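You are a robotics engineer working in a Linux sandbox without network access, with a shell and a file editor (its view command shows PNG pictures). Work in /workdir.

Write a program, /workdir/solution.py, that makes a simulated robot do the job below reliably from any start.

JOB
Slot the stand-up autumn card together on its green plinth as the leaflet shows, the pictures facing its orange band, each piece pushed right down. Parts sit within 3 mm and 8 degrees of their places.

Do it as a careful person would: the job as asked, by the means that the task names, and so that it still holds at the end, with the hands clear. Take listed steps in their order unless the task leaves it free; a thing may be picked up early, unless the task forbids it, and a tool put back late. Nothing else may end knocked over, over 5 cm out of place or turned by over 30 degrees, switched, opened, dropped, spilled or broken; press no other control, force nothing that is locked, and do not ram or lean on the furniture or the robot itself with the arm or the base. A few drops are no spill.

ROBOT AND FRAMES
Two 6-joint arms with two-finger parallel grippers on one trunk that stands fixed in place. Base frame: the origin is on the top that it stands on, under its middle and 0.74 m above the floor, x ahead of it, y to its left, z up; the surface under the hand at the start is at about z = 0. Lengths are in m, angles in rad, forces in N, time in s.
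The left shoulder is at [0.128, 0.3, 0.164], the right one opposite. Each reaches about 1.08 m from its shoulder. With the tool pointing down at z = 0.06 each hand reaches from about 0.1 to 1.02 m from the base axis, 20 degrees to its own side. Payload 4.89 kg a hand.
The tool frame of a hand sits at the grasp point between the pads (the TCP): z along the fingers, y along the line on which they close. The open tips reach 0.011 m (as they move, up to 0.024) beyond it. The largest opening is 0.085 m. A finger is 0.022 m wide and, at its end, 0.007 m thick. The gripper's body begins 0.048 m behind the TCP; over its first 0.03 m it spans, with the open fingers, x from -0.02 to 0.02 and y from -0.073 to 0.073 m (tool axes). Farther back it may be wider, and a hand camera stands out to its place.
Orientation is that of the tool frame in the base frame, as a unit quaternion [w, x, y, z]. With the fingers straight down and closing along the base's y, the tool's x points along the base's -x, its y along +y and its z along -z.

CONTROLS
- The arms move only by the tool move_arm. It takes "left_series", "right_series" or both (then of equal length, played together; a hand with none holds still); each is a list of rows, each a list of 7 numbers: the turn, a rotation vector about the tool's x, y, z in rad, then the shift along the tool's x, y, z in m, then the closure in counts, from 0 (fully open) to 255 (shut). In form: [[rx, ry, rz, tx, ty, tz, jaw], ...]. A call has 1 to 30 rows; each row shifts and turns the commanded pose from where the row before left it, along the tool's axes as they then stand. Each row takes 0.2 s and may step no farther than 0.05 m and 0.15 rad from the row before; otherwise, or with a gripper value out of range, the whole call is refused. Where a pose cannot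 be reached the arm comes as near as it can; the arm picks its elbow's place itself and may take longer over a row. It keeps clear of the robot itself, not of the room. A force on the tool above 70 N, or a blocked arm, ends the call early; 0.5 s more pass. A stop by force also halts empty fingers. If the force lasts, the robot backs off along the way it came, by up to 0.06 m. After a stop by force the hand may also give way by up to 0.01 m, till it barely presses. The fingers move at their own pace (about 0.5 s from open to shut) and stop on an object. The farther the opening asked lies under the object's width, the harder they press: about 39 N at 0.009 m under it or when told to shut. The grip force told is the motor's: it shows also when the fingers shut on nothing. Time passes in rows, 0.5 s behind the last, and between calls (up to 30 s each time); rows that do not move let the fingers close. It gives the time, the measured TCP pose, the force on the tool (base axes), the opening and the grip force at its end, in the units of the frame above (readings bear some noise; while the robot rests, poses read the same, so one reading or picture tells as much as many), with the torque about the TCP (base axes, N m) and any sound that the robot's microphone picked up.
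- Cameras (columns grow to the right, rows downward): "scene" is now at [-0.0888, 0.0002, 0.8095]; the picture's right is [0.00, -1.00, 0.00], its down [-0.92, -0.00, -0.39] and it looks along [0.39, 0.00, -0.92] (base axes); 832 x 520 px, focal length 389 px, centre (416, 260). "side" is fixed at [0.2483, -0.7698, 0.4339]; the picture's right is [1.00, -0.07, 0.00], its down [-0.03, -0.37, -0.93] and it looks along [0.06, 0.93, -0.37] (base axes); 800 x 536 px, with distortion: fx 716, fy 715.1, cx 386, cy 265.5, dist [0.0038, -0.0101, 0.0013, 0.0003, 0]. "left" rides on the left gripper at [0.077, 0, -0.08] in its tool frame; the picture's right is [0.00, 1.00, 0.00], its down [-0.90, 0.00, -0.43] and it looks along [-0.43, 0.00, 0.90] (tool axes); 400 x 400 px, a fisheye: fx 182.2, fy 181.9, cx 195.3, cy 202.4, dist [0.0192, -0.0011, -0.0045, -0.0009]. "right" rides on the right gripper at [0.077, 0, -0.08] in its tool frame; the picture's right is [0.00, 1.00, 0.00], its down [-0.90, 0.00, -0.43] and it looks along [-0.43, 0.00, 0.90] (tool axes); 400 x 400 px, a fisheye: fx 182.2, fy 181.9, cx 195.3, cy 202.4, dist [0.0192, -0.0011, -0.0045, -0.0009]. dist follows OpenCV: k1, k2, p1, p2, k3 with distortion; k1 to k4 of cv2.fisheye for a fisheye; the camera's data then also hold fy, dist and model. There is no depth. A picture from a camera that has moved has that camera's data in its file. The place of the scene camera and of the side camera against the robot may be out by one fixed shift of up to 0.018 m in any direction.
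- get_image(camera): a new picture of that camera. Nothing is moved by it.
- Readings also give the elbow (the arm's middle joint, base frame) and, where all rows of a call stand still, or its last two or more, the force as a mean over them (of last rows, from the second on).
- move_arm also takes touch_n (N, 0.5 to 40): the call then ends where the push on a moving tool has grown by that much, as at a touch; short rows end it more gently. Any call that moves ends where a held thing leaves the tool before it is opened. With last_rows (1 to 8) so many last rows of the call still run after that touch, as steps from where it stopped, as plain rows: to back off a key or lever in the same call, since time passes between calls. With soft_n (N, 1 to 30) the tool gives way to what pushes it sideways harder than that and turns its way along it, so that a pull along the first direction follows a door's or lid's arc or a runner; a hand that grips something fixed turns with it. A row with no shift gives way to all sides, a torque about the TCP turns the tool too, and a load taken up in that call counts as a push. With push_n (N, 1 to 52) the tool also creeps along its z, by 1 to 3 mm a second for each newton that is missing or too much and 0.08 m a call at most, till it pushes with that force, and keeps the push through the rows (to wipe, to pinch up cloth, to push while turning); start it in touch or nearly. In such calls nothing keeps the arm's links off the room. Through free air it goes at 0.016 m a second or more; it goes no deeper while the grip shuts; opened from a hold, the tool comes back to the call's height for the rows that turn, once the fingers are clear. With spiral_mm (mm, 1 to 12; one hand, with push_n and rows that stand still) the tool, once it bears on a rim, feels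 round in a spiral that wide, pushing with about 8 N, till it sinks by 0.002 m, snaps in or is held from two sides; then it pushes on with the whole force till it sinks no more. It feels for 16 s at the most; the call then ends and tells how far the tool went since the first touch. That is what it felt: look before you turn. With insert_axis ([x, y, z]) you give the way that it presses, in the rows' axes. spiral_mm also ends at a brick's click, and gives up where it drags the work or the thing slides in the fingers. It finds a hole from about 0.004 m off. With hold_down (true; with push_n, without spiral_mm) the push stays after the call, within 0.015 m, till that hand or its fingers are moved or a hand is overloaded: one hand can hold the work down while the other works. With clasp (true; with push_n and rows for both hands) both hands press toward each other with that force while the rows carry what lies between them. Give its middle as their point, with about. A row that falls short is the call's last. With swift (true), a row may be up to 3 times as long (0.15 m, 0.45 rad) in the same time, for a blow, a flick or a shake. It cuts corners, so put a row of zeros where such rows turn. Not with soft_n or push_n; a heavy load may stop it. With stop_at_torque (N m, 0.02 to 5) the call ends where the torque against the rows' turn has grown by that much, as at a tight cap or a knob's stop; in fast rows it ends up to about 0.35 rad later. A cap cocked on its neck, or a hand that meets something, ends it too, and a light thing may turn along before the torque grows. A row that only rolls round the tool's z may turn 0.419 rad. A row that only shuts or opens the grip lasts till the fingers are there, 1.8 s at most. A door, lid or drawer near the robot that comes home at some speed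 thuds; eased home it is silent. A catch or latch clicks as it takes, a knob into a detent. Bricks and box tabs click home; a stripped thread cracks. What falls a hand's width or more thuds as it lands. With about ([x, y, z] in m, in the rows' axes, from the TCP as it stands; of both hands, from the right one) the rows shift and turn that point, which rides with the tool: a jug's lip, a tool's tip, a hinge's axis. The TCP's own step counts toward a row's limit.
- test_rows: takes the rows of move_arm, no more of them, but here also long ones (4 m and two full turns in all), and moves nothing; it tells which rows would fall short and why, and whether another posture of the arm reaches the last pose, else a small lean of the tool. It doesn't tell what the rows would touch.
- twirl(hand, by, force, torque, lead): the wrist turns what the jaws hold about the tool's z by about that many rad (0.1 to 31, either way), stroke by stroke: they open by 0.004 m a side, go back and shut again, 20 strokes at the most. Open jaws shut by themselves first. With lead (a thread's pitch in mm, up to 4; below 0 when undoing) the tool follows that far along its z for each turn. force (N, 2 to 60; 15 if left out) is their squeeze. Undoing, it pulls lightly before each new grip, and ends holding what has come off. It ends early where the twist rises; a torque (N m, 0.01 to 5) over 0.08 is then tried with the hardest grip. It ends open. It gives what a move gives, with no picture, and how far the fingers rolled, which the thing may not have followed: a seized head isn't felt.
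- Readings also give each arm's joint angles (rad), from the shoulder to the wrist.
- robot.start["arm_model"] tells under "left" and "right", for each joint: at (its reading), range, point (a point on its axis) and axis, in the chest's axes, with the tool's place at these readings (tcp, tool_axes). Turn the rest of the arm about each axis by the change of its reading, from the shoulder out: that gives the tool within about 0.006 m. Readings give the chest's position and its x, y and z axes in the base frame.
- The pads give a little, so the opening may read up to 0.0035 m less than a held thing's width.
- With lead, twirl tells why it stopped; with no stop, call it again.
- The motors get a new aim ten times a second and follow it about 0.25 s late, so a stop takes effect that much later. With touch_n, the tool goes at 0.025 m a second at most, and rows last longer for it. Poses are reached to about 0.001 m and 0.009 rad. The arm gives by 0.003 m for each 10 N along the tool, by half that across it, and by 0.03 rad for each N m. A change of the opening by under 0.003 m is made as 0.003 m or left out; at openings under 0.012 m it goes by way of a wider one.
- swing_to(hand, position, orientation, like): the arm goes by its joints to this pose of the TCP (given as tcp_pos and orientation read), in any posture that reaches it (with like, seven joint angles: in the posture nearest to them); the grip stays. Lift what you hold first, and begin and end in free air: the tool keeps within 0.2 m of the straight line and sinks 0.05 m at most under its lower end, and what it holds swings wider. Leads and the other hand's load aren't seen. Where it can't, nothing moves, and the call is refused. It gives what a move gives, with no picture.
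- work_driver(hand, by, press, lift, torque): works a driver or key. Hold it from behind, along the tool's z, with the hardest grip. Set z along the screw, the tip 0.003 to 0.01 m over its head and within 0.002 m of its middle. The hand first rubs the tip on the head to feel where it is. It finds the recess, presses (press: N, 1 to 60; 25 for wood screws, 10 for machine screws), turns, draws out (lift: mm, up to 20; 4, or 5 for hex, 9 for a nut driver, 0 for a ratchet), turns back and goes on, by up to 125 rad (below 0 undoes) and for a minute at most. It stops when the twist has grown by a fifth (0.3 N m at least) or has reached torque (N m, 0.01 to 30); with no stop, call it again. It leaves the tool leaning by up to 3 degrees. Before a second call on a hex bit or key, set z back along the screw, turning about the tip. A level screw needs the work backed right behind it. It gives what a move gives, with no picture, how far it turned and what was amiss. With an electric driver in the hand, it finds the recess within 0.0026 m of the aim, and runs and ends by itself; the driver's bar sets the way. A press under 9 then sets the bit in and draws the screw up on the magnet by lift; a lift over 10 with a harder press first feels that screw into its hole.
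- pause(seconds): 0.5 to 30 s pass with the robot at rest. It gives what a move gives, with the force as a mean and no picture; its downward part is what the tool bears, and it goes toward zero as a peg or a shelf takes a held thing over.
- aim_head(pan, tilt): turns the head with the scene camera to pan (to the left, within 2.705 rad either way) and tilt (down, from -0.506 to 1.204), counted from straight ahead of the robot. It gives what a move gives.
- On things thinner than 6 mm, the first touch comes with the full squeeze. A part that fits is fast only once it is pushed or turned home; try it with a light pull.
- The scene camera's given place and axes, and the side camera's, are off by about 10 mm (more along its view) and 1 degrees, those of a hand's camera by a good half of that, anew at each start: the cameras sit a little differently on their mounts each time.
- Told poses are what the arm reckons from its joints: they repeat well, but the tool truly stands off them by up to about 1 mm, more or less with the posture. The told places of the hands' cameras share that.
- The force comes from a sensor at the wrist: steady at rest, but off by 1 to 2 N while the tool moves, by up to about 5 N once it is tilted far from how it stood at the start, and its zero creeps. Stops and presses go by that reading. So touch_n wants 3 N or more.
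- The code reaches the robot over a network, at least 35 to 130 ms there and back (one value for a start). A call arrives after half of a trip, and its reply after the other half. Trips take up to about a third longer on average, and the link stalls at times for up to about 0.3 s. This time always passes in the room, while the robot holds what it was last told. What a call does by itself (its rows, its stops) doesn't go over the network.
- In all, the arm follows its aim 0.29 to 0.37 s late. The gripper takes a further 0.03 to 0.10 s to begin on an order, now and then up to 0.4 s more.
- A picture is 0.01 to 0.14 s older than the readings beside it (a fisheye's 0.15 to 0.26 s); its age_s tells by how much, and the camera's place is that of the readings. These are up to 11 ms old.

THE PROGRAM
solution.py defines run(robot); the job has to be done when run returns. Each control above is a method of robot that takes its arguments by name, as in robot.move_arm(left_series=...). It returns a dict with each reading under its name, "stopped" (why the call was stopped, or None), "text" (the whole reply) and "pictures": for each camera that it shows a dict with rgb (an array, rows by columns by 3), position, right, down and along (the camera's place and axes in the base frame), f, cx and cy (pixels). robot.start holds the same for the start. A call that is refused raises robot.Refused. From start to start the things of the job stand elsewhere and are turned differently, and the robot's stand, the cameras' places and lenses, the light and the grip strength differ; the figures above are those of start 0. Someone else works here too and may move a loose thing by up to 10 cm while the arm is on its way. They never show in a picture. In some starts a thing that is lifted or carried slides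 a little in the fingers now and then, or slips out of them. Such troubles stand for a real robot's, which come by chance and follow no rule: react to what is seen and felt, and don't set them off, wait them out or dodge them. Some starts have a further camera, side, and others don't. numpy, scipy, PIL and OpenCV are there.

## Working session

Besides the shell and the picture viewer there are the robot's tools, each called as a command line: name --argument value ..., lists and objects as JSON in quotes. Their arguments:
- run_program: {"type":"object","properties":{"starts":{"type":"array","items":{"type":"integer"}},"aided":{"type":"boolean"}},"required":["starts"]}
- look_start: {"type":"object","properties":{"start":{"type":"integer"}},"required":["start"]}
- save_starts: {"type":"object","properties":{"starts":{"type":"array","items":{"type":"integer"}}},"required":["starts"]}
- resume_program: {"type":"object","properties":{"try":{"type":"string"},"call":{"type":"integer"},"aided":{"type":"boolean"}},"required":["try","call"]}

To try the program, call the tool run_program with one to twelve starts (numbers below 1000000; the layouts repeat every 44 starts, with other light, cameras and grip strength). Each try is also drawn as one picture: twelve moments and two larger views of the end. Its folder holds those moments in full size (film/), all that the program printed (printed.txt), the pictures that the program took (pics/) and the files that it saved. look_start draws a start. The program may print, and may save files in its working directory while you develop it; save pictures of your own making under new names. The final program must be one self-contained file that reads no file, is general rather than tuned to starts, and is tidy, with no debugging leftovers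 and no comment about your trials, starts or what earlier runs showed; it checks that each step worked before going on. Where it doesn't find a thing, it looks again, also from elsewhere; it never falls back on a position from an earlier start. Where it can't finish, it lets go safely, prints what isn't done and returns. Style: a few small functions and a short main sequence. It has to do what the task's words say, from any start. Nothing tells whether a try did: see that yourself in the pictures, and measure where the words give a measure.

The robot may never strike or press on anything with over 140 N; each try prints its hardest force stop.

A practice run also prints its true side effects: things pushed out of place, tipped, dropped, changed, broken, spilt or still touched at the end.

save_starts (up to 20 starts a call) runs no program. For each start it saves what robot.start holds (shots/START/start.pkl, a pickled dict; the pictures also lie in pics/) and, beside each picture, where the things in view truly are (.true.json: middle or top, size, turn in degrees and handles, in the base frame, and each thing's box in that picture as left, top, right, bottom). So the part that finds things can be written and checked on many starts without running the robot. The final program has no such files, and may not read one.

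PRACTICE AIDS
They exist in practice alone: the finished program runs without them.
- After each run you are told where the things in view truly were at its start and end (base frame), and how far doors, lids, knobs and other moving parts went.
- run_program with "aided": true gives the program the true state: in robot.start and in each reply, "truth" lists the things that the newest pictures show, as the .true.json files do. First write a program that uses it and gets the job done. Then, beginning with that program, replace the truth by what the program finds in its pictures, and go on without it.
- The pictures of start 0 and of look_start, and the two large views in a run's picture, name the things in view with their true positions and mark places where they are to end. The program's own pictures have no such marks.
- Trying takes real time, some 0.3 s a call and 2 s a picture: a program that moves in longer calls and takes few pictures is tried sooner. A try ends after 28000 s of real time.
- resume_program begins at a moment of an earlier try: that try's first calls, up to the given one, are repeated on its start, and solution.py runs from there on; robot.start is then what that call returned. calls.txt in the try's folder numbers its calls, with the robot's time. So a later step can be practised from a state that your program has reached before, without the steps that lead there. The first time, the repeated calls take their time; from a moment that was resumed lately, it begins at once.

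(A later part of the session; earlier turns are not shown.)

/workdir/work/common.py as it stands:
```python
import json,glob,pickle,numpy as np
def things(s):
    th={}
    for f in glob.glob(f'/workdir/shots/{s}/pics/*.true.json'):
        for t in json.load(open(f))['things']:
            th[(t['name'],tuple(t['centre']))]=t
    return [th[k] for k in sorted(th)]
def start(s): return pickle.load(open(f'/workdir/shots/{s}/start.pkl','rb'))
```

```bash
cd /workdir/work; ls; wc -l src/*; cat src/a_geo.py src/b_kit.py
```

```text
a.png
aid.py
avg.png
b.png
base.py
build.py
cal1.py
cal2.py
cal6.pkl
cam.py
common.py
exp1.py
exp2.py
exp3.py
exp4.py
exp5.py
exp6.py
exp7.py
exp8.py
fake.py
feas.py
fit.py
kin.py
lib.py
montage.py
off.py
probe.py
scene0.png
scene1.png
scene2.png
scene3.png
side0.png
side1.png
side2.png
side3.png
sil.py
src
t1.py
t2.py
t3.py
t4.py
t5.py
   66 src/a_geo.py
   84 src/b_kit.py
   96 src/c_kin.py
  197 src/d_arm.py
  224 src/e_see.py
  667 total
"""Slots the stand-up autumn card together on its plinth, in the order of the leaflet."""
import functools
import itertools

import cv2
import numpy as np
from scipy.ndimage import gaussian_filter1d
from scipy.optimize import least_squares
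from scipy.spatial.distance import cdist
from scipy.spatial.transform import Rotation

X, Y, Z = np.eye(3)


class Trouble(Exception):
    """A step did not work."""


# ---------------------------------------------------------------- poses (4 x 4 matrices)

def frame(at=(0, 0, 0), turn=(0, 0, 0)):
    pose = np.eye(4)
    pose[:3, :3] = Rotation.from_rotvec(turn).as_matrix()
    pose[:3, 3] = at
    return pose


def axes_frame(at, x, z):
    pose = np.eye(4)
    pose[:3] = np.stack([x, np.cross(z, x), z, at], 1)
    return pose


def moved(pose, shift):
    return frame(shift) @ pose


def apply(pose, points):
    return np.asarray(points) @ pose[:3, :3].T + pose[:3, 3]


def between(a, b):
    """Turn and shift that lead from pose a to pose b, in the axes of a."""
    step = np.linalg.inv(a) @ b
    return Rotation.from_matrix(step[:3, :3]).as_rotvec(), step[:3, 3]


def distance(a, b):
    """How far apart two poses are, a turn counted at 0.1 m from its axis."""
    turn, shift = between(a, b)
    return np.hypot(np.linalg.norm(shift), 0.1 * np.linalg.norm(turn))


def line_to(a, b, stride=0.04):
    turn, shift = between(a, b)
    count = int(max(np.linalg.norm(shift) / stride, np.linalg.norm(turn) / 0.14)) + 1
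    return [a @ frame(shift * t, turn * t) for t in np.arange(1, count + 1) / count]


def unit(v):
    return v / (np.linalg.norm(v, axis=-1, keepdims=True) + 1e-12)


def pointing_down(at, yaw=0.0, pitch=0.0):
    return frame(at, yaw * Z) @ frame(turn=(np.pi + pitch) * Y)



# ---------------------------------------------------------------- the kit
# Boards and pieces have x to the right, y to the back and z up, seen from their front.

THICK, SEAT = 0.003, 0.005


def outline(right, left=None):
    """A closed outline (m) from its right and left side, each given from below as x, z, x, z ... (mm)."""
    right, left = (np.reshape(side, (-1, 2)) / 1000 for side in (right, left or right))
    return np.vstack([right, left[::-1] * [-1, 1]])


FOOT = [9, 0, 11, 3, 11, 10, 14, 10, 14, 17.7]
OUTLINES = {
    "acorn": outline(FOOT + [7.7, 17.7, 11.2, 23.7, 12.6, 31, 11.7, 38, 6, 43, 2.5, 44.5, 0.5, 48],
                     FOOT + [10.8, 17.7, 12.6, 23.7, 12.8, 31, 10.7, 37.5, 5, 43.5, 2, 45]),
    "pumpkin": outline(FOOT + [19, 21.5, 22.3, 27.5, 22.9, 33, 21, 39.5, 16.5, 44, 10, 46, 4, 46, 4, 52.5]),
    "toadstool": outline(FOOT + [6.5, 17.7, 6.5, 30.2, 19.6, 30.2, 19.4, 34, 17.3, 41, 13, 47, 7, 50.8, 2, 52]),
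    "birch": outline(FOOT + [4, 17.7, 4, 29, 17.4, 31.7, 23.5, 36.6, 24.7, 41.2, 21, 43, 24, 47, 24, 52, 20, 54, 22, 61,
                             22, 64.3, 17, 64.3, 17, 69.6, 14.2, 73.6, 12.7, 79.5, 10.5, 82, 3.7, 77.5],
                     FOOT + [4, 17.7, 4, 28, 7.7, 28.7, 14, 35.6, 21, 46.3, 24.7, 58, 23, 61.3, 15.2, 59, 15.6, 72,
                             13.7, 73.4, 9, 71.5, 7, 78.5]),
    "maple": outline(FOOT + [4, 17.7, 4, 29.7, 8.2, 28.8, 17, 30.7, 21, 34, 20.6, 38.2, 24.8, 41.3, 28.3, 51.3, 21, 56.4,
                             21, 62.5, 18, 66.4, 16, 76, 14, 77.3, 1, 75],
                     FOOT + [4, 17.7, 4, 32, 6, 34.4, 13, 34.5, 20.7, 37.4, 24.8, 43.6, 25.2, 48.6, 28.3, 58, 22.3, 59.6,
                             20.7, 67.4, 17, 69.3, 12, 74.7, 3.3, 70]),
    "beech": outline(FOOT + [4, 17.7, 4, 35.8, 11, 41.3, 16.3, 49, 17.8, 58, 16, 68.4, 11.2, 75.5, 4, 84],
                     FOOT + [4, 17.7, 4, 28.5, 6, 28.5, 13.4, 41, 17.3, 52, 17.8, 59, 16, 67.4, 11.4, 74]),
    "backdrop": outline([48, 0, 50, 3, 50, 10, 95, 10, 95, 95, 83.7, 95, 81.7, 92, 81.7, 60, 78.3, 60, 78.3, 92, 76.3, 95]),
    "tree": outline([0, 50.6, 1.7, 50.6, 1.7, 3, 3.7, 0, 25, 0, 25, 90, 6, 110, -3, 116],
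                    [1.7, 50.6, 1.7, 3, 3.7, 0, 36, 0, 36, 116, 27.7, 116, 25.7, 113, 25.7, 102, 22.3, 102, 22.3, 113,
                     20.3, 116]),
    "banner": outline([76.3, 0, 78.3, 3, 78.3, 12, 81.7, 12, 81.7, 3, 83.7, 0, 98, 0, 93, 15, 98, 30]),
}

# The leaflet's steps: piece, its place on the plinth, its turn there, and the height at which its foot meets its slot.
STEPS = [("acorn", (-0.072, -0.047, SEAT), 0, 0.014), ("acorn", (0.072, -0.047, SEAT), 0, 0.014),
         ("pumpkin", (-0.026, -0.047, SEAT), 0, 0.014), ("toadstool", (0.026, -0.047, SEAT), 0, 0.014),
         ("birch", (-0.055, -0.01, SEAT), 0, 0.014), ("maple", (0, -0.01, SEAT), 0, 0.014),
         ("beech", (0.055, -0.01, SEAT), 0, 0.014), ("backdrop", (0, 0.043, SEAT), 0, 0.014),
         ("tree", (-0.08, 0.043, 0.014), np.pi / 2, 0.1), ("tree", (0.08, 0.043, 0.014), np.pi / 2, 0.1),
         ("banner", (0, 0.019, 0.104), 0, 0.13)]


class Board:
    """The plinth or a holder: a flat block with slots (x, y, length) along its x."""

    def __init__(self, name, size, top, slots):
        self.name, self.size, self.top, self.slots = name, np.array(size), top, slots
        self.pose, self.searched = None, False


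class Piece:
    """A cut-out; its origin is at its foot. It stands on a board, at a place in that board's frame."""

    def __init__(self, name, goal, turn, entry):
        self.name, self.goal, self.entry = name, frame(goal, turn * Z), entry
        self.outline = OUTLINES[name]
        self.height = self.outline[:, 1].max()
        self.board = self.place = None
        low, high = self.outline.min(0) + 0.004, self.outline.max(0) - 0.004
        xs, zs = (np.linspace(a, b, int((b - a) / 0.012) + 2) for a, b in zip(low, high))
        self.balls = np.array([(x, 0, z, 0.005) for x in xs for z in zs if self.inside(x, z) > -0.003])
        sides = zip(self.outline, np.roll(self.outline, -1, 0) - self.outline)
        self.rim = np.array([(x, 0, z, *unit(np.insert(side, 1, 0))) for corner, side in sides
                             for count in [round(np.linalg.norm(side) / 0.003)] for k in range(count)
                             for x, z in [corner + side * (k + 0.5) / count]])

    def inside(self, x, z):
        """How far the point lies within the outline."""
        return cv2.pointPolygonTest(self.outline.astype(np.float32) * 1000, (x * 1000, z * 1000), True) / 1000

    @property
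    def pose(self):
        return self.board.pose @ self.place


def make_boards():
    slots = [(0, 0.043, 0.1006)] + [(x, y, 0.0226) for _, (x, y, _), _, _ in STEPS[:7]]
    return [Board("plinth", (0.21, 0.14), 0.014, slots),
            Board("small holder", (0.156, 0.184), 0.015, [(0, y, 0.146) for y in (-0.07, 0, 0.07)]),
            Board("large holder", (0.23, 0.224), 0.015, [(0, y, 0.22) for y in (-0.09, -0.03, 0.03, 0.09)])]
```

```bash
cd /workdir/work; cat src/c_kin.py src/d_arm.py
```

```text
# ---------------------------------------------------------------- the robot's body

SHOULDER = np.array([0.06, -0.42, 0.164])
UPPER, FORE, OFFSET, WRIST, HAND = 0.425, 0.392, 0.134, 0.1, 0.242
JOINT_LOW = np.array([-2.9, -1.6, 0.25, -1.1, 0.3, -3.02])
JOINT_HIGH = np.array([2.9, 1.9, 2.82, 4.7, 2.85, 3.02])
MIRROR = {"left": np.array([1, -1, 1]), "right": np.array([1, 1, 1])}
TIP = 0.024
LENS = axes_frame([0.077, 0, -0.08], Y, np.array([-0.4305, 0, 0.9026]))


def joints_for(side, pose):
    """Joint angles that reach the pose with the elbow up, or None."""
    x, z, at = (pose[:3, i] * MIRROR[side] for i in (0, 2, 3))
    wrist = at - HAND * z - SHOULDER
    radius = np.hypot(*wrist[:2])
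    if radius <= OFFSET:
        return None
    pan = np.arctan2(wrist[1], wrist[0]) - np.arcsin(OFFSET / radius)
    out, across = np.array([[np.cos(pan), np.sin(pan), 0], [-np.sin(pan), np.cos(pan), 0]])
    link = unit(np.cross(z, across))
    u, v = (wrist - WRIST * link) @ out, (wrist - WRIST * link)[2]
    bend = (u * u + v * v - UPPER ** 2 - FORE ** 2) / (2 * UPPER * FORE)
    if abs(bend) > 1:
        return None
    elbow = np.arccos(bend)
    lift = np.arctan2(u, v) - np.arctan2(FORE * np.sin(elbow), UPPER + FORE * bend)
    return np.array([pan, lift, elbow, lift + elbow + np.arctan2(link[2], link @ out),
                     np.arccos(z @ across), np.arctan2(np.cross(x, link) @ z, -link @ x)])


def rod(a, b, radius, count):
    """A rod as a row of balls (x, y, z, radius)."""
    return np.c_[np.linspace(a, b, count), np.full(count, radius)]


def arm_balls():
    """Balls round shoulder, upper arm, elbow, forearm and wrist, as weights of the arm's six directions."""
    up, across, upper, fore, link, ahead = np.eye(6)
    elbow = UPPER * upper
    first = elbow + FORE * fore
    second = first + OFFSET * across
    third = second + WRIST * link
    return np.vstack([rod(-0.13 * up, 0.02 * up, 0.065, 4), rod(0.05 * across, 0.155 * across, 0.062, 4),
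                      rod(0.138 * across + 0.05 * upper, elbow + 0.138 * across, 0.052, 10),
                      rod(elbow + 0.02 * across, elbow + 0.15 * across, 0.06, 4),
                      rod(elbow + 0.06 * fore, first, 0.042, 9), rod(first - 0.015 * across, second, 0.042, 5),
                      rod(second - 0.01 * link, third, 0.042, 4),
                      rod(third - 0.02 * ahead, third + 0.12 * ahead, 0.042, 5)])


ARM_BALLS, ROOT, FOREARM_END = arm_balls(), 18, 31


def posture(side, q):
    """The tool's pose and the balls round the arm at these joint angles."""
    out, across = np.array([[np.cos(q[0]), np.sin(q[0]), 0], [-np.sin(q[0]), np.cos(q[0]), 0]])
    upper, fore, link, normal = (np.sin(a) * out + np.cos(a) * Z for a in
                                 (q[1], q[1] + q[2], q[1] + q[2] - q[3] + np.pi / 2, q[1] + q[2] - q[3] + np.pi))
    z = np.cos(q[4]) * across + np.sin(q[4]) * normal
    x = -np.cos(q[5]) * link - np.sin(q[5]) * (np.cos(q[4]) * normal - np.sin(q[4]) * across)
    at = SHOULDER + UPPER * upper + FORE * fore + OFFSET * across + WRIST * link + HAND * z
    centres = SHOULDER + ARM_BALLS[:, :6] @ [Z, across, upper, fore, link, z]
    return axes_frame(*(v * MIRROR[side] for v in (at, x, z))), np.c_[centres * MIRROR[side], ARM_BALLS[:, 6]]


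def tip_reach(opening):
    """How far the fingertips stand beyond the tool point at this opening."""
    return TIP - 0.013 * (opening / 0.085) ** 2.5


@functools.cache
def hand_balls(opening):
    """Balls round the gripper and its camera, in the tool frame."""
    half, tip = opening / 2, tip_reach(opening)
    finger = [(x, half + y, tip - z, r) for x in (-0.006, 0.006)
              for y, z, r in ((0.003, 0.005, 0.005), (0.005, 0.016, 0.007), (0.008, 0.03, 0.009))]
    finger += [(0, half + 0.013, tip - 0.046, 0.016), (0, 0.032 + half * 0.55, tip - 0.063, 0.016),
               (0, 0.04 + half * 0.3, -0.065, 0.02)]
    body = [(0, 0, -0.09, 0.042), (0.05, 0, -0.11, 0.02), (0.082, 0, -0.092, 0.025)]
    return np.vstack([finger, np.array(finger) * [1, -1, 1, 1], body])


def carry_balls(pose, balls):
    return np.c_[apply(pose, balls[:, :3]), balls[:, 3]]


def gap(a, b):
    return (cdist(a[:, :3], b[:, :3]) - a[:, 3:] - b[:, 3]).min() if len(a) and len(b) else np.inf


MAST = np.vstack([rod([0, 0, 0], [0, 0, 0.05], 0.05, 2), rod([-0.1, 0, 0.1], [0.055, 0, 0.1], 0.028, 7),
                  rod([-0.01, 0, 0.12], [-0.15, 0, 0.74], 0.022, 24),
                  rod([-0.11, -0.05, 0.81], [-0.11, 0.05, 0.81], 0.06, 3)])



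# ---------------------------------------------------------------- moving

WIDE, AJAR, SHUT = 0.085, 0.024, 0.0
OTHER = {"left": "right", "right": "left"}


class Arm:
    """One arm with its last readings, its camera's mount and the balls round what it holds."""

    def __init__(self, robot, side):
        self.robot, self.side, self.reading = robot, side, robot.start
        self.opening, self.load = WIDE, np.empty((0, 4))
        self.mount, self.calibrated = np.eye(4), False

    def read(self, key):
        return np.array(self.reading[f"{self.side}_{key}"])

    @property
    def pose(self):
        return frame(self.read("tcp_pos"), Rotation.from_quat(self.read("orientation")[[1, 2, 3, 0]]).as_rotvec())

    def rows(self, poses):
        jaw = int(round(255 * (1 - self.opening / WIDE)))
        return [[*map(float, np.concatenate(step)), jaw] for step in map(between, [self.pose] + poses, poses)]

    def play(self, poses, **how):
        """Runs through the poses. Returns why the arm stopped early, or None."""
        rows = self.rows(poses)
        for first in range(0, len(rows), 30):
            self.reading = self.robot.move_arm(**{f"{self.side}_series": rows[first:first + 30]}, **how)
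            if self.reading["stopped"]:
                return self.reading["stopped"]
        return None

    def follow(self, poses):
        """Runs through the poses, which have to be free."""
        stopped = self.play(poses)
        if stopped or distance(self.pose, poses[-1]) > 0.008:
            raise Trouble(f"the {self.side} arm did not arrive: {stopped or 'out of reach'}")

    def go(self, pose, stride=0.04):
        self.follow(line_to(self.pose, pose, stride))

    def feel(self, pose, force=4):
        """Goes toward the pose till it touches something. Returns how far short it stopped, or None."""
        return distance(self.pose, pose) if self.play(line_to(self.pose, pose, 0.004), touch_n=force) else None

    def grip(self, opening):
        self.opening = opening
        self.play([self.pose] * 2)

    def reaches(self, poses):
        return "every row is in reach" in self.robot.test_rows(**{f"{self.side}_series": self.rows(poses)})["text"]


class Bench:
    """The robot and what it knows of the kit."""

    def __init__(self, robot):
        self.arms = {side: Arm(robot, side) for side in OTHER}
        self.boards = make_boards()
        self.plinth, *self.holders = self.boards
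        self.pieces = [Piece(*step) for step in STEPS]
        self.far_side = 0.38

    def standing(self, but=None):
        """Balls round the standing pieces. The far half of a holder counts as full until it has been searched."""
        balls = [carry_balls(piece.pose, piece.balls) for piece in self.pieces if piece.board and piece is not but]
        for holder in self.holders:
            if holder.pose is not None and not holder.searched:
                tops = apply(holder.pose, [(t * length, y, 0.115) for _, y, length in holder.slots
                                           for t in np.linspace(-0.4, 0.4, 12)])
                balls += [(*top, 0.005) for top in tops if top[0] > holder.pose[0, 3]]
        return np.vstack([np.empty((0, 4))] + balls)


class Stance:
    """An arm with its tool at a pose: the joint angles, and balls round arm, hand and load."""

    def __init__(self, side, pose, opening=AJAR, *load):
        self.q, self.balls = joints_for(side, pose), np.empty((0, 4))
        if self.q is not None:
            self.balls = np.vstack([posture(side, self.q)[1],
                                    carry_balls(pose, np.vstack([hand_balls(opening), *load]))])

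    def leeway(self, bench, things, floor=0.016):
        """Spare room to the joints' ends, the robot, the things, the boards and the leaflet behind them."""
        if self.q is None:
            return -1.0
        x, _, z, radius = self.balls[FOREARM_END:].T
        behind = np.maximum((bench.far_side - x) * 0.89 + z * 0.45, np.minimum(z - 0.28, 0.63 - x))
        return min(0.3 * np.minimum(self.q - JOINT_LOW, JOINT_HIGH - self.q).min(),
                   gap(self.balls[FOREARM_END:], self.balls[:ROOT]) - 0.036, gap(self.balls, MAST) - 0.01,
                   gap(self.balls, things) - 0.004, (z - radius).min() - floor, (behind - radius).min())


def resting_pose(side, bearing):
    at = np.array([SHOULDER[0] + 0.33 * np.cos(bearing), SHOULDER[1] + 0.33 * np.sin(bearing), 0.38])
    return pointing_down(at * MIRROR[side], bearing * MIRROR[side][1] + np.pi / 2)


BEARINGS = (0.2, -0.3, 0.6, -0.9, -1.5, -2.1)
RESTING = {side: [Stance(side, resting_pose(side, bearing), WIDE) for bearing in BEARINGS] for side in OTHER}


def sweep_room(arm, stances, things):
    """Spare room of the shoulder, which swings low over the table, on its way to these stances."""
    pans = [joints_for(arm.side, arm.pose)[0]] + [stance.q[0] for stance in stances]
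    balls = [(*(SHOULDER + reach * np.array([-np.sin(pan), np.cos(pan), 0])) * MIRROR[arm.side], 0.062)
             for pan in np.arange(min(pans), max(pans) + 0.04, 0.08) for reach in (0.12, 0.155)]
    return gap(np.array(balls), things) - 0.004


def best_rest(bench, arm, stances, things):
    """Where the other arm is out of the way of these stances: the spare room and its pose."""
    other, balls = bench.arms[OTHER[arm.side]], np.vstack([stance.balls for stance in stances])
    rests = sorted(zip(RESTING[other.side], BEARINGS),
                   key=lambda rest: distance(other.pose, resting_pose(other.side, rest[1])) > 0.02)
    best = (-np.inf, None)
    for stance, bearing in rests:
        room = min(gap(balls, stance.balls) - 0.05, sweep_room(other, [stance], things), 0.005)
        if room > best[0]:
            best = (room, resting_pose(other.side, bearing))
        if room == 0.005:
            break
    return best


def room_for(bench, arm, stances, things):
    """The least spare room at these stances, up to 5 mm."""
    room = min(stance.leeway(bench, things) for stance in stances)
    if room < -0.03:
        return room
    return min(room, sweep_room(arm, stances, things), best_rest(bench, arm, stances, things)[0])


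def is_free(bench, arm, pose):
    return room_for(bench, arm, [Stance(arm.side, pose, arm.opening, arm.load)], bench.standing()) > 0.002


def make_room(bench, arm, poses):
    """Sends the other arm to a resting pose that leaves these poses free."""
    other = bench.arms[OTHER[arm.side]]
    rest = best_rest(bench, arm, [Stance(arm.side, pose, arm.opening) for pose in poses], bench.standing())[1]
    if distance(other.pose, rest) > 0.02:
        travel(bench, other, rest)


def swing(side, a, b):
    """Poses from a to b with all joints turning evenly."""
    qa, qb = joints_for(side, a), joints_for(side, b)
    for count in itertools.count(max(1, int(np.abs(qb - qa).max() / 0.14))):
        poses = [posture(side, q)[0] for q in np.linspace(qa, qb, count + 1)]
        if all(len(line_to(p, q, 0.045)) == 1 for p, q in zip(poses, poses[1:])):
            return poses[1:]


def routes(arm, goal):
    """Ways to the goal as lists of legs: up, across and down, at growing heights and by way of a resting pose."""
    for via, height in itertools.product((None, BEARINGS[0]), (0, 0.2, 0.26, 0.32, 0.38)):
        a, b = (moved(p, max(0, height - p[2, 3]) * Z) for p in (arm.pose, goal))
        if all(joints_for(arm.side, p) is not None for p in (a, b)):
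            stops = [a, b] if via is None else [a, resting_pose(arm.side, via), b]
            across = [p for pair in zip(stops, stops[1:]) for p in swing(arm.side, *pair)]
            yield line_to(arm.pose, a), across, line_to(b, goal)


def travel(bench, arm, goal):
    """Takes the arm to the goal on the lowest way that is clear."""
    other = bench.arms[OTHER[arm.side]]
    rival, things = Stance(other.side, other.pose, other.opening, other.load).balls, bench.standing()

    def room(pose, margin):
        stance = Stance(arm.side, pose, arm.opening, arm.load)
        return min(stance.leeway(bench, things), gap(stance.balls, rival) - 0.05,
                   gap(stance.balls[FOREARM_END:], things) - margin)

    needed = min(room(arm.pose, 0), room(goal, 0), 0.002) - 0.002
    best, most = None, -np.inf
    for legs in routes(arm, goal):
        spare = min(room(pose, margin) for leg, margin in zip(legs, (0, 0.015, 0)) for pose in leg)
        if spare > most:
            best, most = legs, spare
        if spare >= needed:
            break
    if most < max(needed - 0.012, -0.1):
        raise Trouble(f"no clear way for the {arm.side} arm")
    for leg in best:
        if len(leg) > 1 or distance(arm.pose, leg[-1]) > 0.003:
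            arm.follow(leg)


def view_pose(at, yaw):
    """The pose of a hand that points down and has its camera at this point."""
    return pointing_down(at, yaw) @ frame(-LENS[:3, 3])
```

```bash
cd /workdir/work; cat src/e_see.py; cat build.py lib.py aid.py off.py
```

```text
# ---------------------------------------------------------------- seeing

class View:
    """A picture from a hand's camera, with the pose that the tool had."""

    def __init__(self, arm, picture):
        self.arm, self.lens, self.tool = arm, picture, frame(arm.read("tcp_pos"))
        self.tool[:3, :3] = np.stack([picture[key] for key in ("right", "down", "along")], 1) @ LENS[:3, :3].T
        self.hand = carry_balls(self.tool, np.vstack([hand_balls(arm.opening), arm.load]))
        self.hand = self.hand[np.linalg.norm(self.hand[:, :3] - self.pose[:3, 3], axis=1) > 0.05]
        self.shade = np.log(picture["rgb"].astype(np.float32) + 25)
        self.slopes = [cv2.Sobel(self.shade, -1, *order, scale=1 / 8) for order in ((1, 0), (0, 1))]

    @property
    def pose(self):
        return self.tool @ LENS @ self.arm.mount

    def pixels(self, points):
        pose, lens = self.pose, self.lens
        local = (points - pose[:3, 3]) @ pose[:3, :3]
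        angle = np.arctan2(np.linalg.norm(local[..., :2], axis=-1, keepdims=True), local[..., 2:])
        radius = angle * np.polyval([*lens["dist"][::-1], 1], angle ** 2)
        return unit(local[..., :2]) * radius * [lens["f"], lens["fy"]] + [lens["cx"], lens["cy"]]

    def sample(self, pixels, image=None):
        pixels = pixels.astype(np.float32)
        return cv2.remap(self.shade if image is None else image, pixels, None, cv2.INTER_CUBIC,
                         borderMode=cv2.BORDER_REPLICATE)

    def depths(self, things=()):
        """For each pixel, how far off the nearest ball of the hand and the things is; 0 outside the lens's circle."""
        height, width = self.shade.shape[:2]
        depths = cv2.circle(np.zeros((height, width), np.float32), (width // 2, height // 2), int(0.48 * height), 9, -1)
        balls = np.vstack([self.hand, *things])
        away, pixels = np.linalg.norm(balls[:, :3] - self.pose[:3, 3], axis=1), self.pixels(balls[:, :3])
        for k in np.argsort(-away):
            radius = (balls[k, 3] + 0.002) / away[k] * self.lens["f"]
            cv2.circle(depths, np.round(pixels[k]).astype(int), round(radius), float(away[k]), -1)
        return depths

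    def sees(self, points, depths):
        """Which of these rows of points are in the picture with nothing before them."""
        nearest = cv2.remap(depths, self.pixels(points).astype(np.float32), None, cv2.INTER_NEAREST)
        return np.linalg.norm(points - self.pose[:3, 3], axis=-1) < nearest - 0.002


def look(arm):
    arm.reading = arm.robot.pause(seconds=0.5)
    return View(arm, arm.robot.get_image(camera=arm.side)["pictures"][arm.side])


EDGE, FALL, DARK, LIGHT = range(4)


def board_marks(board, eye):
    """Rows of point, direction and kind along a board's slots and rims, for a camera at eye in its frame."""
    marks = []
    for x, y, length in board.slots:
        marks += [(x + t, y, board.top, *X, DARK) for t in np.linspace(-1, 1, int(length / 0.006) + 1) * (length / 2 - 0.004)]
        marks += [(x + end * length / 2, y, board.top, *-end * Y, FALL) for end in (-1, 1)] * 2
    for out, along in ((X, Y), (Y, -X), (-X, -Y), (-Y, X)):
        reach, half = np.abs([out[:2], along[:2]]) @ board.size / 2
        marks += [(*(out * reach + along * t + board.top * Z), *along, FALL if eye @ out > reach + 0.03 else EDGE)
                  for t in np.arange(0.005 - half, half, 0.007)]
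    return np.array(marks)


def mark_pixels(view, pose, marks):
    """Where the marks fall in the picture, and the direction across each."""
    pixels = view.pixels(apply(pose, marks[:, :3]))
    along = unit(view.pixels(apply(pose, marks[:, :3] + 0.001 * marks[:, 3:6])) - pixels)
    return pixels, np.stack([-along[:, 1], along[:, 0]], 1)


def trace(view, pose, marks, reach):
    """Searches across each mark, reach pixels far. Returns the pixels found, the directions and their contrast."""
    pixels, across = mark_pixels(view, pose, marks)
    steps = np.arange(-reach - 5, reach + 5.1, 0.25)
    slope = gaussian_filter1d(view.sample(pixels[:, None] + steps[:, None] * across[:, None]), 2, axis=1, order=1) * 4
    rise, index = slope.mean(2), np.arange(len(steps))
    half = 0.0017 * view.lens["f"] / np.linalg.norm(apply(pose, marks[:, :3]) - view.pose[:3, 3], axis=1)
    half = np.round(4 * np.clip(half, 1, 4)).astype(int)[:, None]
    before, after = (np.take_along_axis(rise, np.clip(index + side * half, 0, len(steps) - 1), 1) for side in (-1, 1))
    band = (after - before) / 2 - 0.2 * np.abs(after + before)
    scores = np.choose(marks[:, 6:].astype(int), [np.linalg.norm(slope, axis=2) / np.sqrt(3), -rise, band, -band])
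    best = np.where(np.abs(steps) <= reach, scores, -1).argmax(1)
    low, top, high = (scores[np.arange(len(marks)), best + k] for k in (-1, 0, 1))
    offset = steps[best] + 0.25 * np.clip((high - low) / np.maximum(2 * (2 * top - low - high), 1e-6), -0.5, 0.5)
    return pixels + offset[:, None] * across, across, np.where(top >= np.maximum(low, high), top, 0)


def fit(sights, pose_of, start, spread, reaches):
    """Adjusts values, expected within a spread, till the marks of each (view, marks) lie on what the view shows.

    pose_of(values, view) places the marks. Returns the values and the share of marks that were met in each view."""
    values, spread = np.array(start, float), np.array(spread)
    for reach in reaches:
        found = [trace(view, pose_of(values, view), marks, reach) for view, marks in sights]

        def misses(values):
            return [np.where(contrast > 0.025, np.sum(
                (view.pixels(apply(pose_of(values, view), marks[:, :3])) - pixels) * across, 1), 9)
                for (view, marks), (pixels, across, contrast) in zip(sights, found)]

        values = least_squares(lambda v: np.concatenate([*misses(v), 0.3 * (v - start) / spread]), values,
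                               loss="cauchy", f_scale=reach / 5, x_scale=spread, max_nfev=12).x
    return values, [np.mean(np.abs(miss) < 0.6) for miss in misses(values)]


def on_table(values, view=None):
    return frame((values[0], values[1], 0), values[2] * Z)


def table_values(pose):
    return pose[0, 3], pose[1, 3], np.arctan2(pose[1, 0], pose[0, 0])


def board_sight(view, board, pose, things):
    marks = board_marks(board, apply(np.linalg.inv(pose), view.pose[:3, 3]))
    return view, marks[view.sees(apply(pose, marks[None, :, :3]), view.depths([things]))[0]]


def fit_board(view, board, pose, things, reaches=(4, 2, 1.5)):
    """The board's pose near a guess, and the share of its marks that the picture bears out."""
    sight = board_sight(view, board, pose, things)
    if len(sight[1]) < 30:
        return pose, 0.0
    values, (share,) = fit([sight], on_table, table_values(pose), (0.02, 0.02, 0.2), reaches)
    return on_table(values), share


def fit_mount(views, board, pose, things, reaches):
    """Like fit_board, with the camera's error on its mount unknown too. Returns pose, error and shares."""
    def seeming(values, view):
        return view.pose @ np.linalg.inv(view.pose @ frame(values[3:6], values[6:])) @ on_table(values)

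    sights = [board_sight(view, board, pose, things) for view in views]
    if min(len(marks) for _, marks in sights) < 30:
        return pose, np.eye(4), [0.0]
    values, shares = fit(sights, seeming, [*table_values(pose), *np.zeros(6)], [0.03, 0.03, 0.3] + [0.006] * 3 + [0.012] * 3,
                         reaches)
    return on_table(values), frame(values[3:6], values[6:]), shares


CELL, CELLS = 0.002, 340


def from_above(view, height, cell=CELL):
    """The picture laid out on a level plane under the camera, and which of its cells are in view."""
    side = (np.arange(CELLS) - CELLS // 2) * cell
    points = np.dstack([*np.meshgrid(side + view.pose[0, 3], side + view.pose[1, 3]), np.full((CELLS, CELLS), height)])
    return view.sample(view.pixels(points)), view.sees(points, view.depths())


def likeness(board, maps, flip):
    """For each cell, how well the board matches if it lies there along the rows."""
    def part(name, x, y, width, height):
        mean = cv2.blur(maps[name], (max(1, round(width / CELL)), max(1, round(height / CELL))))
        return np.roll(mean, (-round(flip * y / CELL), -round(flip * x / CELL)), (0, 1))

    width, depth = board.size
    slots = [part("line", x, y, length, 0) for x, y, length in board.slots]
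    rims = [part("row", 0, side * depth / 2, width, 0) + part("column", side * width / 2, 0, 0, depth) for side in (-1, 1)]
    colour = part("green" if board.name == "plinth" else "wood", 0, 0, width, depth)
    return (np.mean(slots, 0) + np.sum(rims, 0) / 4 + colour) / 3


def spot_boards(view, boards):
    """Where in the picture each board matches best: a list of (likeness, pose)."""
    flat, valid = from_above(view, 0.015)
    red, green, blue = cv2.split(flat)
    layers = np.dstack([flat, valid * ((green > red) & (green > blue + 0.12)),
                        valid * ((red > green + 0.12) & (green > blue + 0.05)), valid]).astype(np.float32)
    best = [(0.0, None)] * len(boards)
    for yaw in np.radians(np.arange(0, 180, 2)):
        turn = cv2.getRotationMatrix2D((CELLS // 2, CELLS // 2), np.degrees(yaw), 1)
        shade, (green, wood, valid) = cv2.warpAffine(flat, turn, (CELLS, CELLS), borderMode=cv2.BORDER_REPLICATE), \
            cv2.split(cv2.warpAffine(layers[..., 3:], turn, (CELLS, CELLS)))
        maps = {"green": green, "wood": wood}
        for name, axis, along in (("row", 0, (7, 1)), ("column", 1, (1, 7))):
            smooth = cv2.blur(shade, along)
            step = functools.reduce(np.maximum, cv2.split(np.abs(np.roll(smooth, 1, axis) - np.roll(smooth, -1, axis))))
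            maps[name] = cv2.dilate(np.minimum(step / 0.3, 1) * valid, np.ones(along) [:3, :3])
        grey = cv2.blur(shade[..., 1], (5, 1))
        dip = np.minimum(np.roll(grey, 2, 0), np.roll(grey, -2, 0)) - grey
        maps["line"] = cv2.dilate(np.clip(dip / 0.25, 0, 1) * valid, np.ones((3, 1)))
        for k, board in enumerate(boards):
            for flip in (1, -1) if board.name == "plinth" else (1,):
                _, score, _, cell = cv2.minMaxLoc(likeness(board, maps, flip))
                if score > best[k][0]:
                    pose = on_table((*view.pose[:2, 3], yaw)) @ frame((*(np.array(cell) - CELLS // 2) * CELL, 0))
                    best[k] = (score, pose @ frame(turn=(flip < 0) * np.pi * Z))
    return best


def rim_match(view, piece, poses, depths, foot):
    """For each pose of the piece: how many pixels of its silhouette and white cut edge show, and how many should."""
    rim = piece.rim[piece.rim[:, 2] > foot]
    turn, at = np.swapaxes(poses[:, :3, :3], 1, 2), poses[:, None, :3, 3]
    eye, outward = (view.pose[:3, 3] - at) @ poses[:, :3, :3], np.cross(Y, rim[:, 3:])
    points = rim[:, :3] @ turn + at
    pixels = view.pixels(points)
    along, thick = (view.pixels(points + way @ turn) - pixels for way in (0.003 * rim[:, 3:], THICK / 2 * Y[None]))
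    length = np.linalg.norm(along, axis=-1) * view.sees(points, depths)
    along, cut_seen = unit(along), np.sum((eye - rim[:, :3]) * outward, -1) > 0
    across = along[..., ::-1] * [-1, 1]
    silhouette = pixels + thick * np.sign(eye[..., 1:2]) * np.where(cut_seen, -1, 1)[..., None]
    slopes = np.stack([view.sample(silhouette, slope) for slope in view.slopes], -1)
    steep, slanted = (np.linalg.norm(np.sum(slopes * way[..., None, :], -1), axis=-1) for way in (across, along))
    aside = across * (np.abs(np.sum(thick * across, -1, keepdims=True)) + ASIDE)
    left, middle, right = (view.sample(pixels + side * aside)[..., 2] for side in (-1, 0, 1))
    lit = cut_seen & (outward @ turn[..., 2:])[..., 0].__gt__(0.3)
    shown = np.where(lit, (middle - np.maximum(left, right) * MX - (1 - MX) * np.minimum(left, right)) / RS, (steep - 0.7 * slanted) / SAT)
    return np.sum(length * np.tanh(np.maximum(shown, 0)), -1), length.sum(-1)


SAT, RS, ASIDE, MX = 0.1, 0.1, 1.3, 1.0


def match(sights, piece, places, foot=-1.0):
    """The rim's pixels that show, and that should, for each place, over sights (view, frame of the places, depths)."""
    return np.sum([rim_match(view, piece, base @ places, depths, foot) for view, base, depths in sights], 0)
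import sys; sys.path.insert(0,'/workdir/work')
from lib import source
upto=sys.argv[1]; s=source(upto)
for f in sys.argv[2:]: s+='\n\n'+open('/workdir/work/'+f).read()
open('/workdir/solution.py','w').write(s); compile(s,'solution.py','exec'); print(len(s.splitlines()),'lines')
import glob
def source(upto='z'):
    return ''.join(open(f).read() for f in sorted(glob.glob('/workdir/work/src/*.py')) if f.split('/')[-1][0]<=upto)
import pickle
np.set_printoptions(precision=2,suppress=True,linewidth=160)
HOME={'small holder':[('acorn',-0.036,-0.07),('toadstool',-0.036,0),('acorn',0.04,0),('birch',-0.036,0.07),('beech',0.04,0.07)],
      'large holder':[('pumpkin',-0.045,-0.09),('maple',0.045,-0.09),('banner',0,-0.03),('tree',-0.05,0.03),('tree',0.05,0.03),('backdrop',0,0.09)]}
def from_truth(bench,T):
    pick=lambda n:[t for t in T if n in t['name']]
    for b,n in zip(bench.boards,('plinth','small slotted','large slotted')):
        t=pick(n)
        if t: b.pose=frame([*t[0]['centre'][:2],0],np.radians(t[0]['yaw'])*Z)
        else:
            for nm,*loc in HOME[b.name]:
                if nm not in('acorn','tree') and pick(nm):
                    t=pick(nm)[0]; b.pose=frame([*t['centre'][:2],0],np.radians(t['yaw'])*Z)@frame([-loc[0],-loc[1],0])
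    for b in bench.holders:
        b.searched=True
        for n,x,y in HOME[b.name]:
            p=[p for p in bench.pieces if p.name==n and p.board is None]
            if p and b.pose is not None: p[0].board=b; p[0].place=frame([x,y,SEAT])
# offline access to logged pictures
import sys; sys.path.insert(0,'/workdir/work')
from lib import source; exec(source()); exec(open('/workdir/work/aid.py').read())
from common import things,start
import time
def load(run):
    L=pickle.load(open(f'/workdir/runs/{run}/log.pkl','rb')); s=int(run.split('start')[1])
    class R: start=L[0][3]
    bench=Bench(R); from_truth(bench,[t for l in L[::-1] for t in (l[4] or [])]+things(s%44))
    V=[]
    for tag,side,c,rd,tr in L:
        a=bench.arms[side]; a.reading=rd; a.opening=round(float(a.read('grip_width')),3); v=View(a,c); v.tag=tag; V.append(v)
    return bench,V
def diff(a,b,sym=False):
    d=np.array(table_values(np.linalg.inv(b)@a)); m=np.pi if sym else 2*np.pi
    d[2]=(d[2]+m/2)%m-m/2
    return d*[1e3,1e3,180/np.pi]
RUNS=['011_start%d'%s for s in(0,1,2,4,8,10,26,27)]
def prepared(r):
    bench,V=load(r)
    for a in bench.arms.values():
        vs=[v for v in V if v.tag=='calib' and v.arm is a]
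        if vs: p,a.mount,sh=fit_mount(vs,bench.plinth,bench.plinth.pose,np.empty((0,4)),(16,10,6,3,1.5,1.5)); a.calibrated=True
    return bench,V
```

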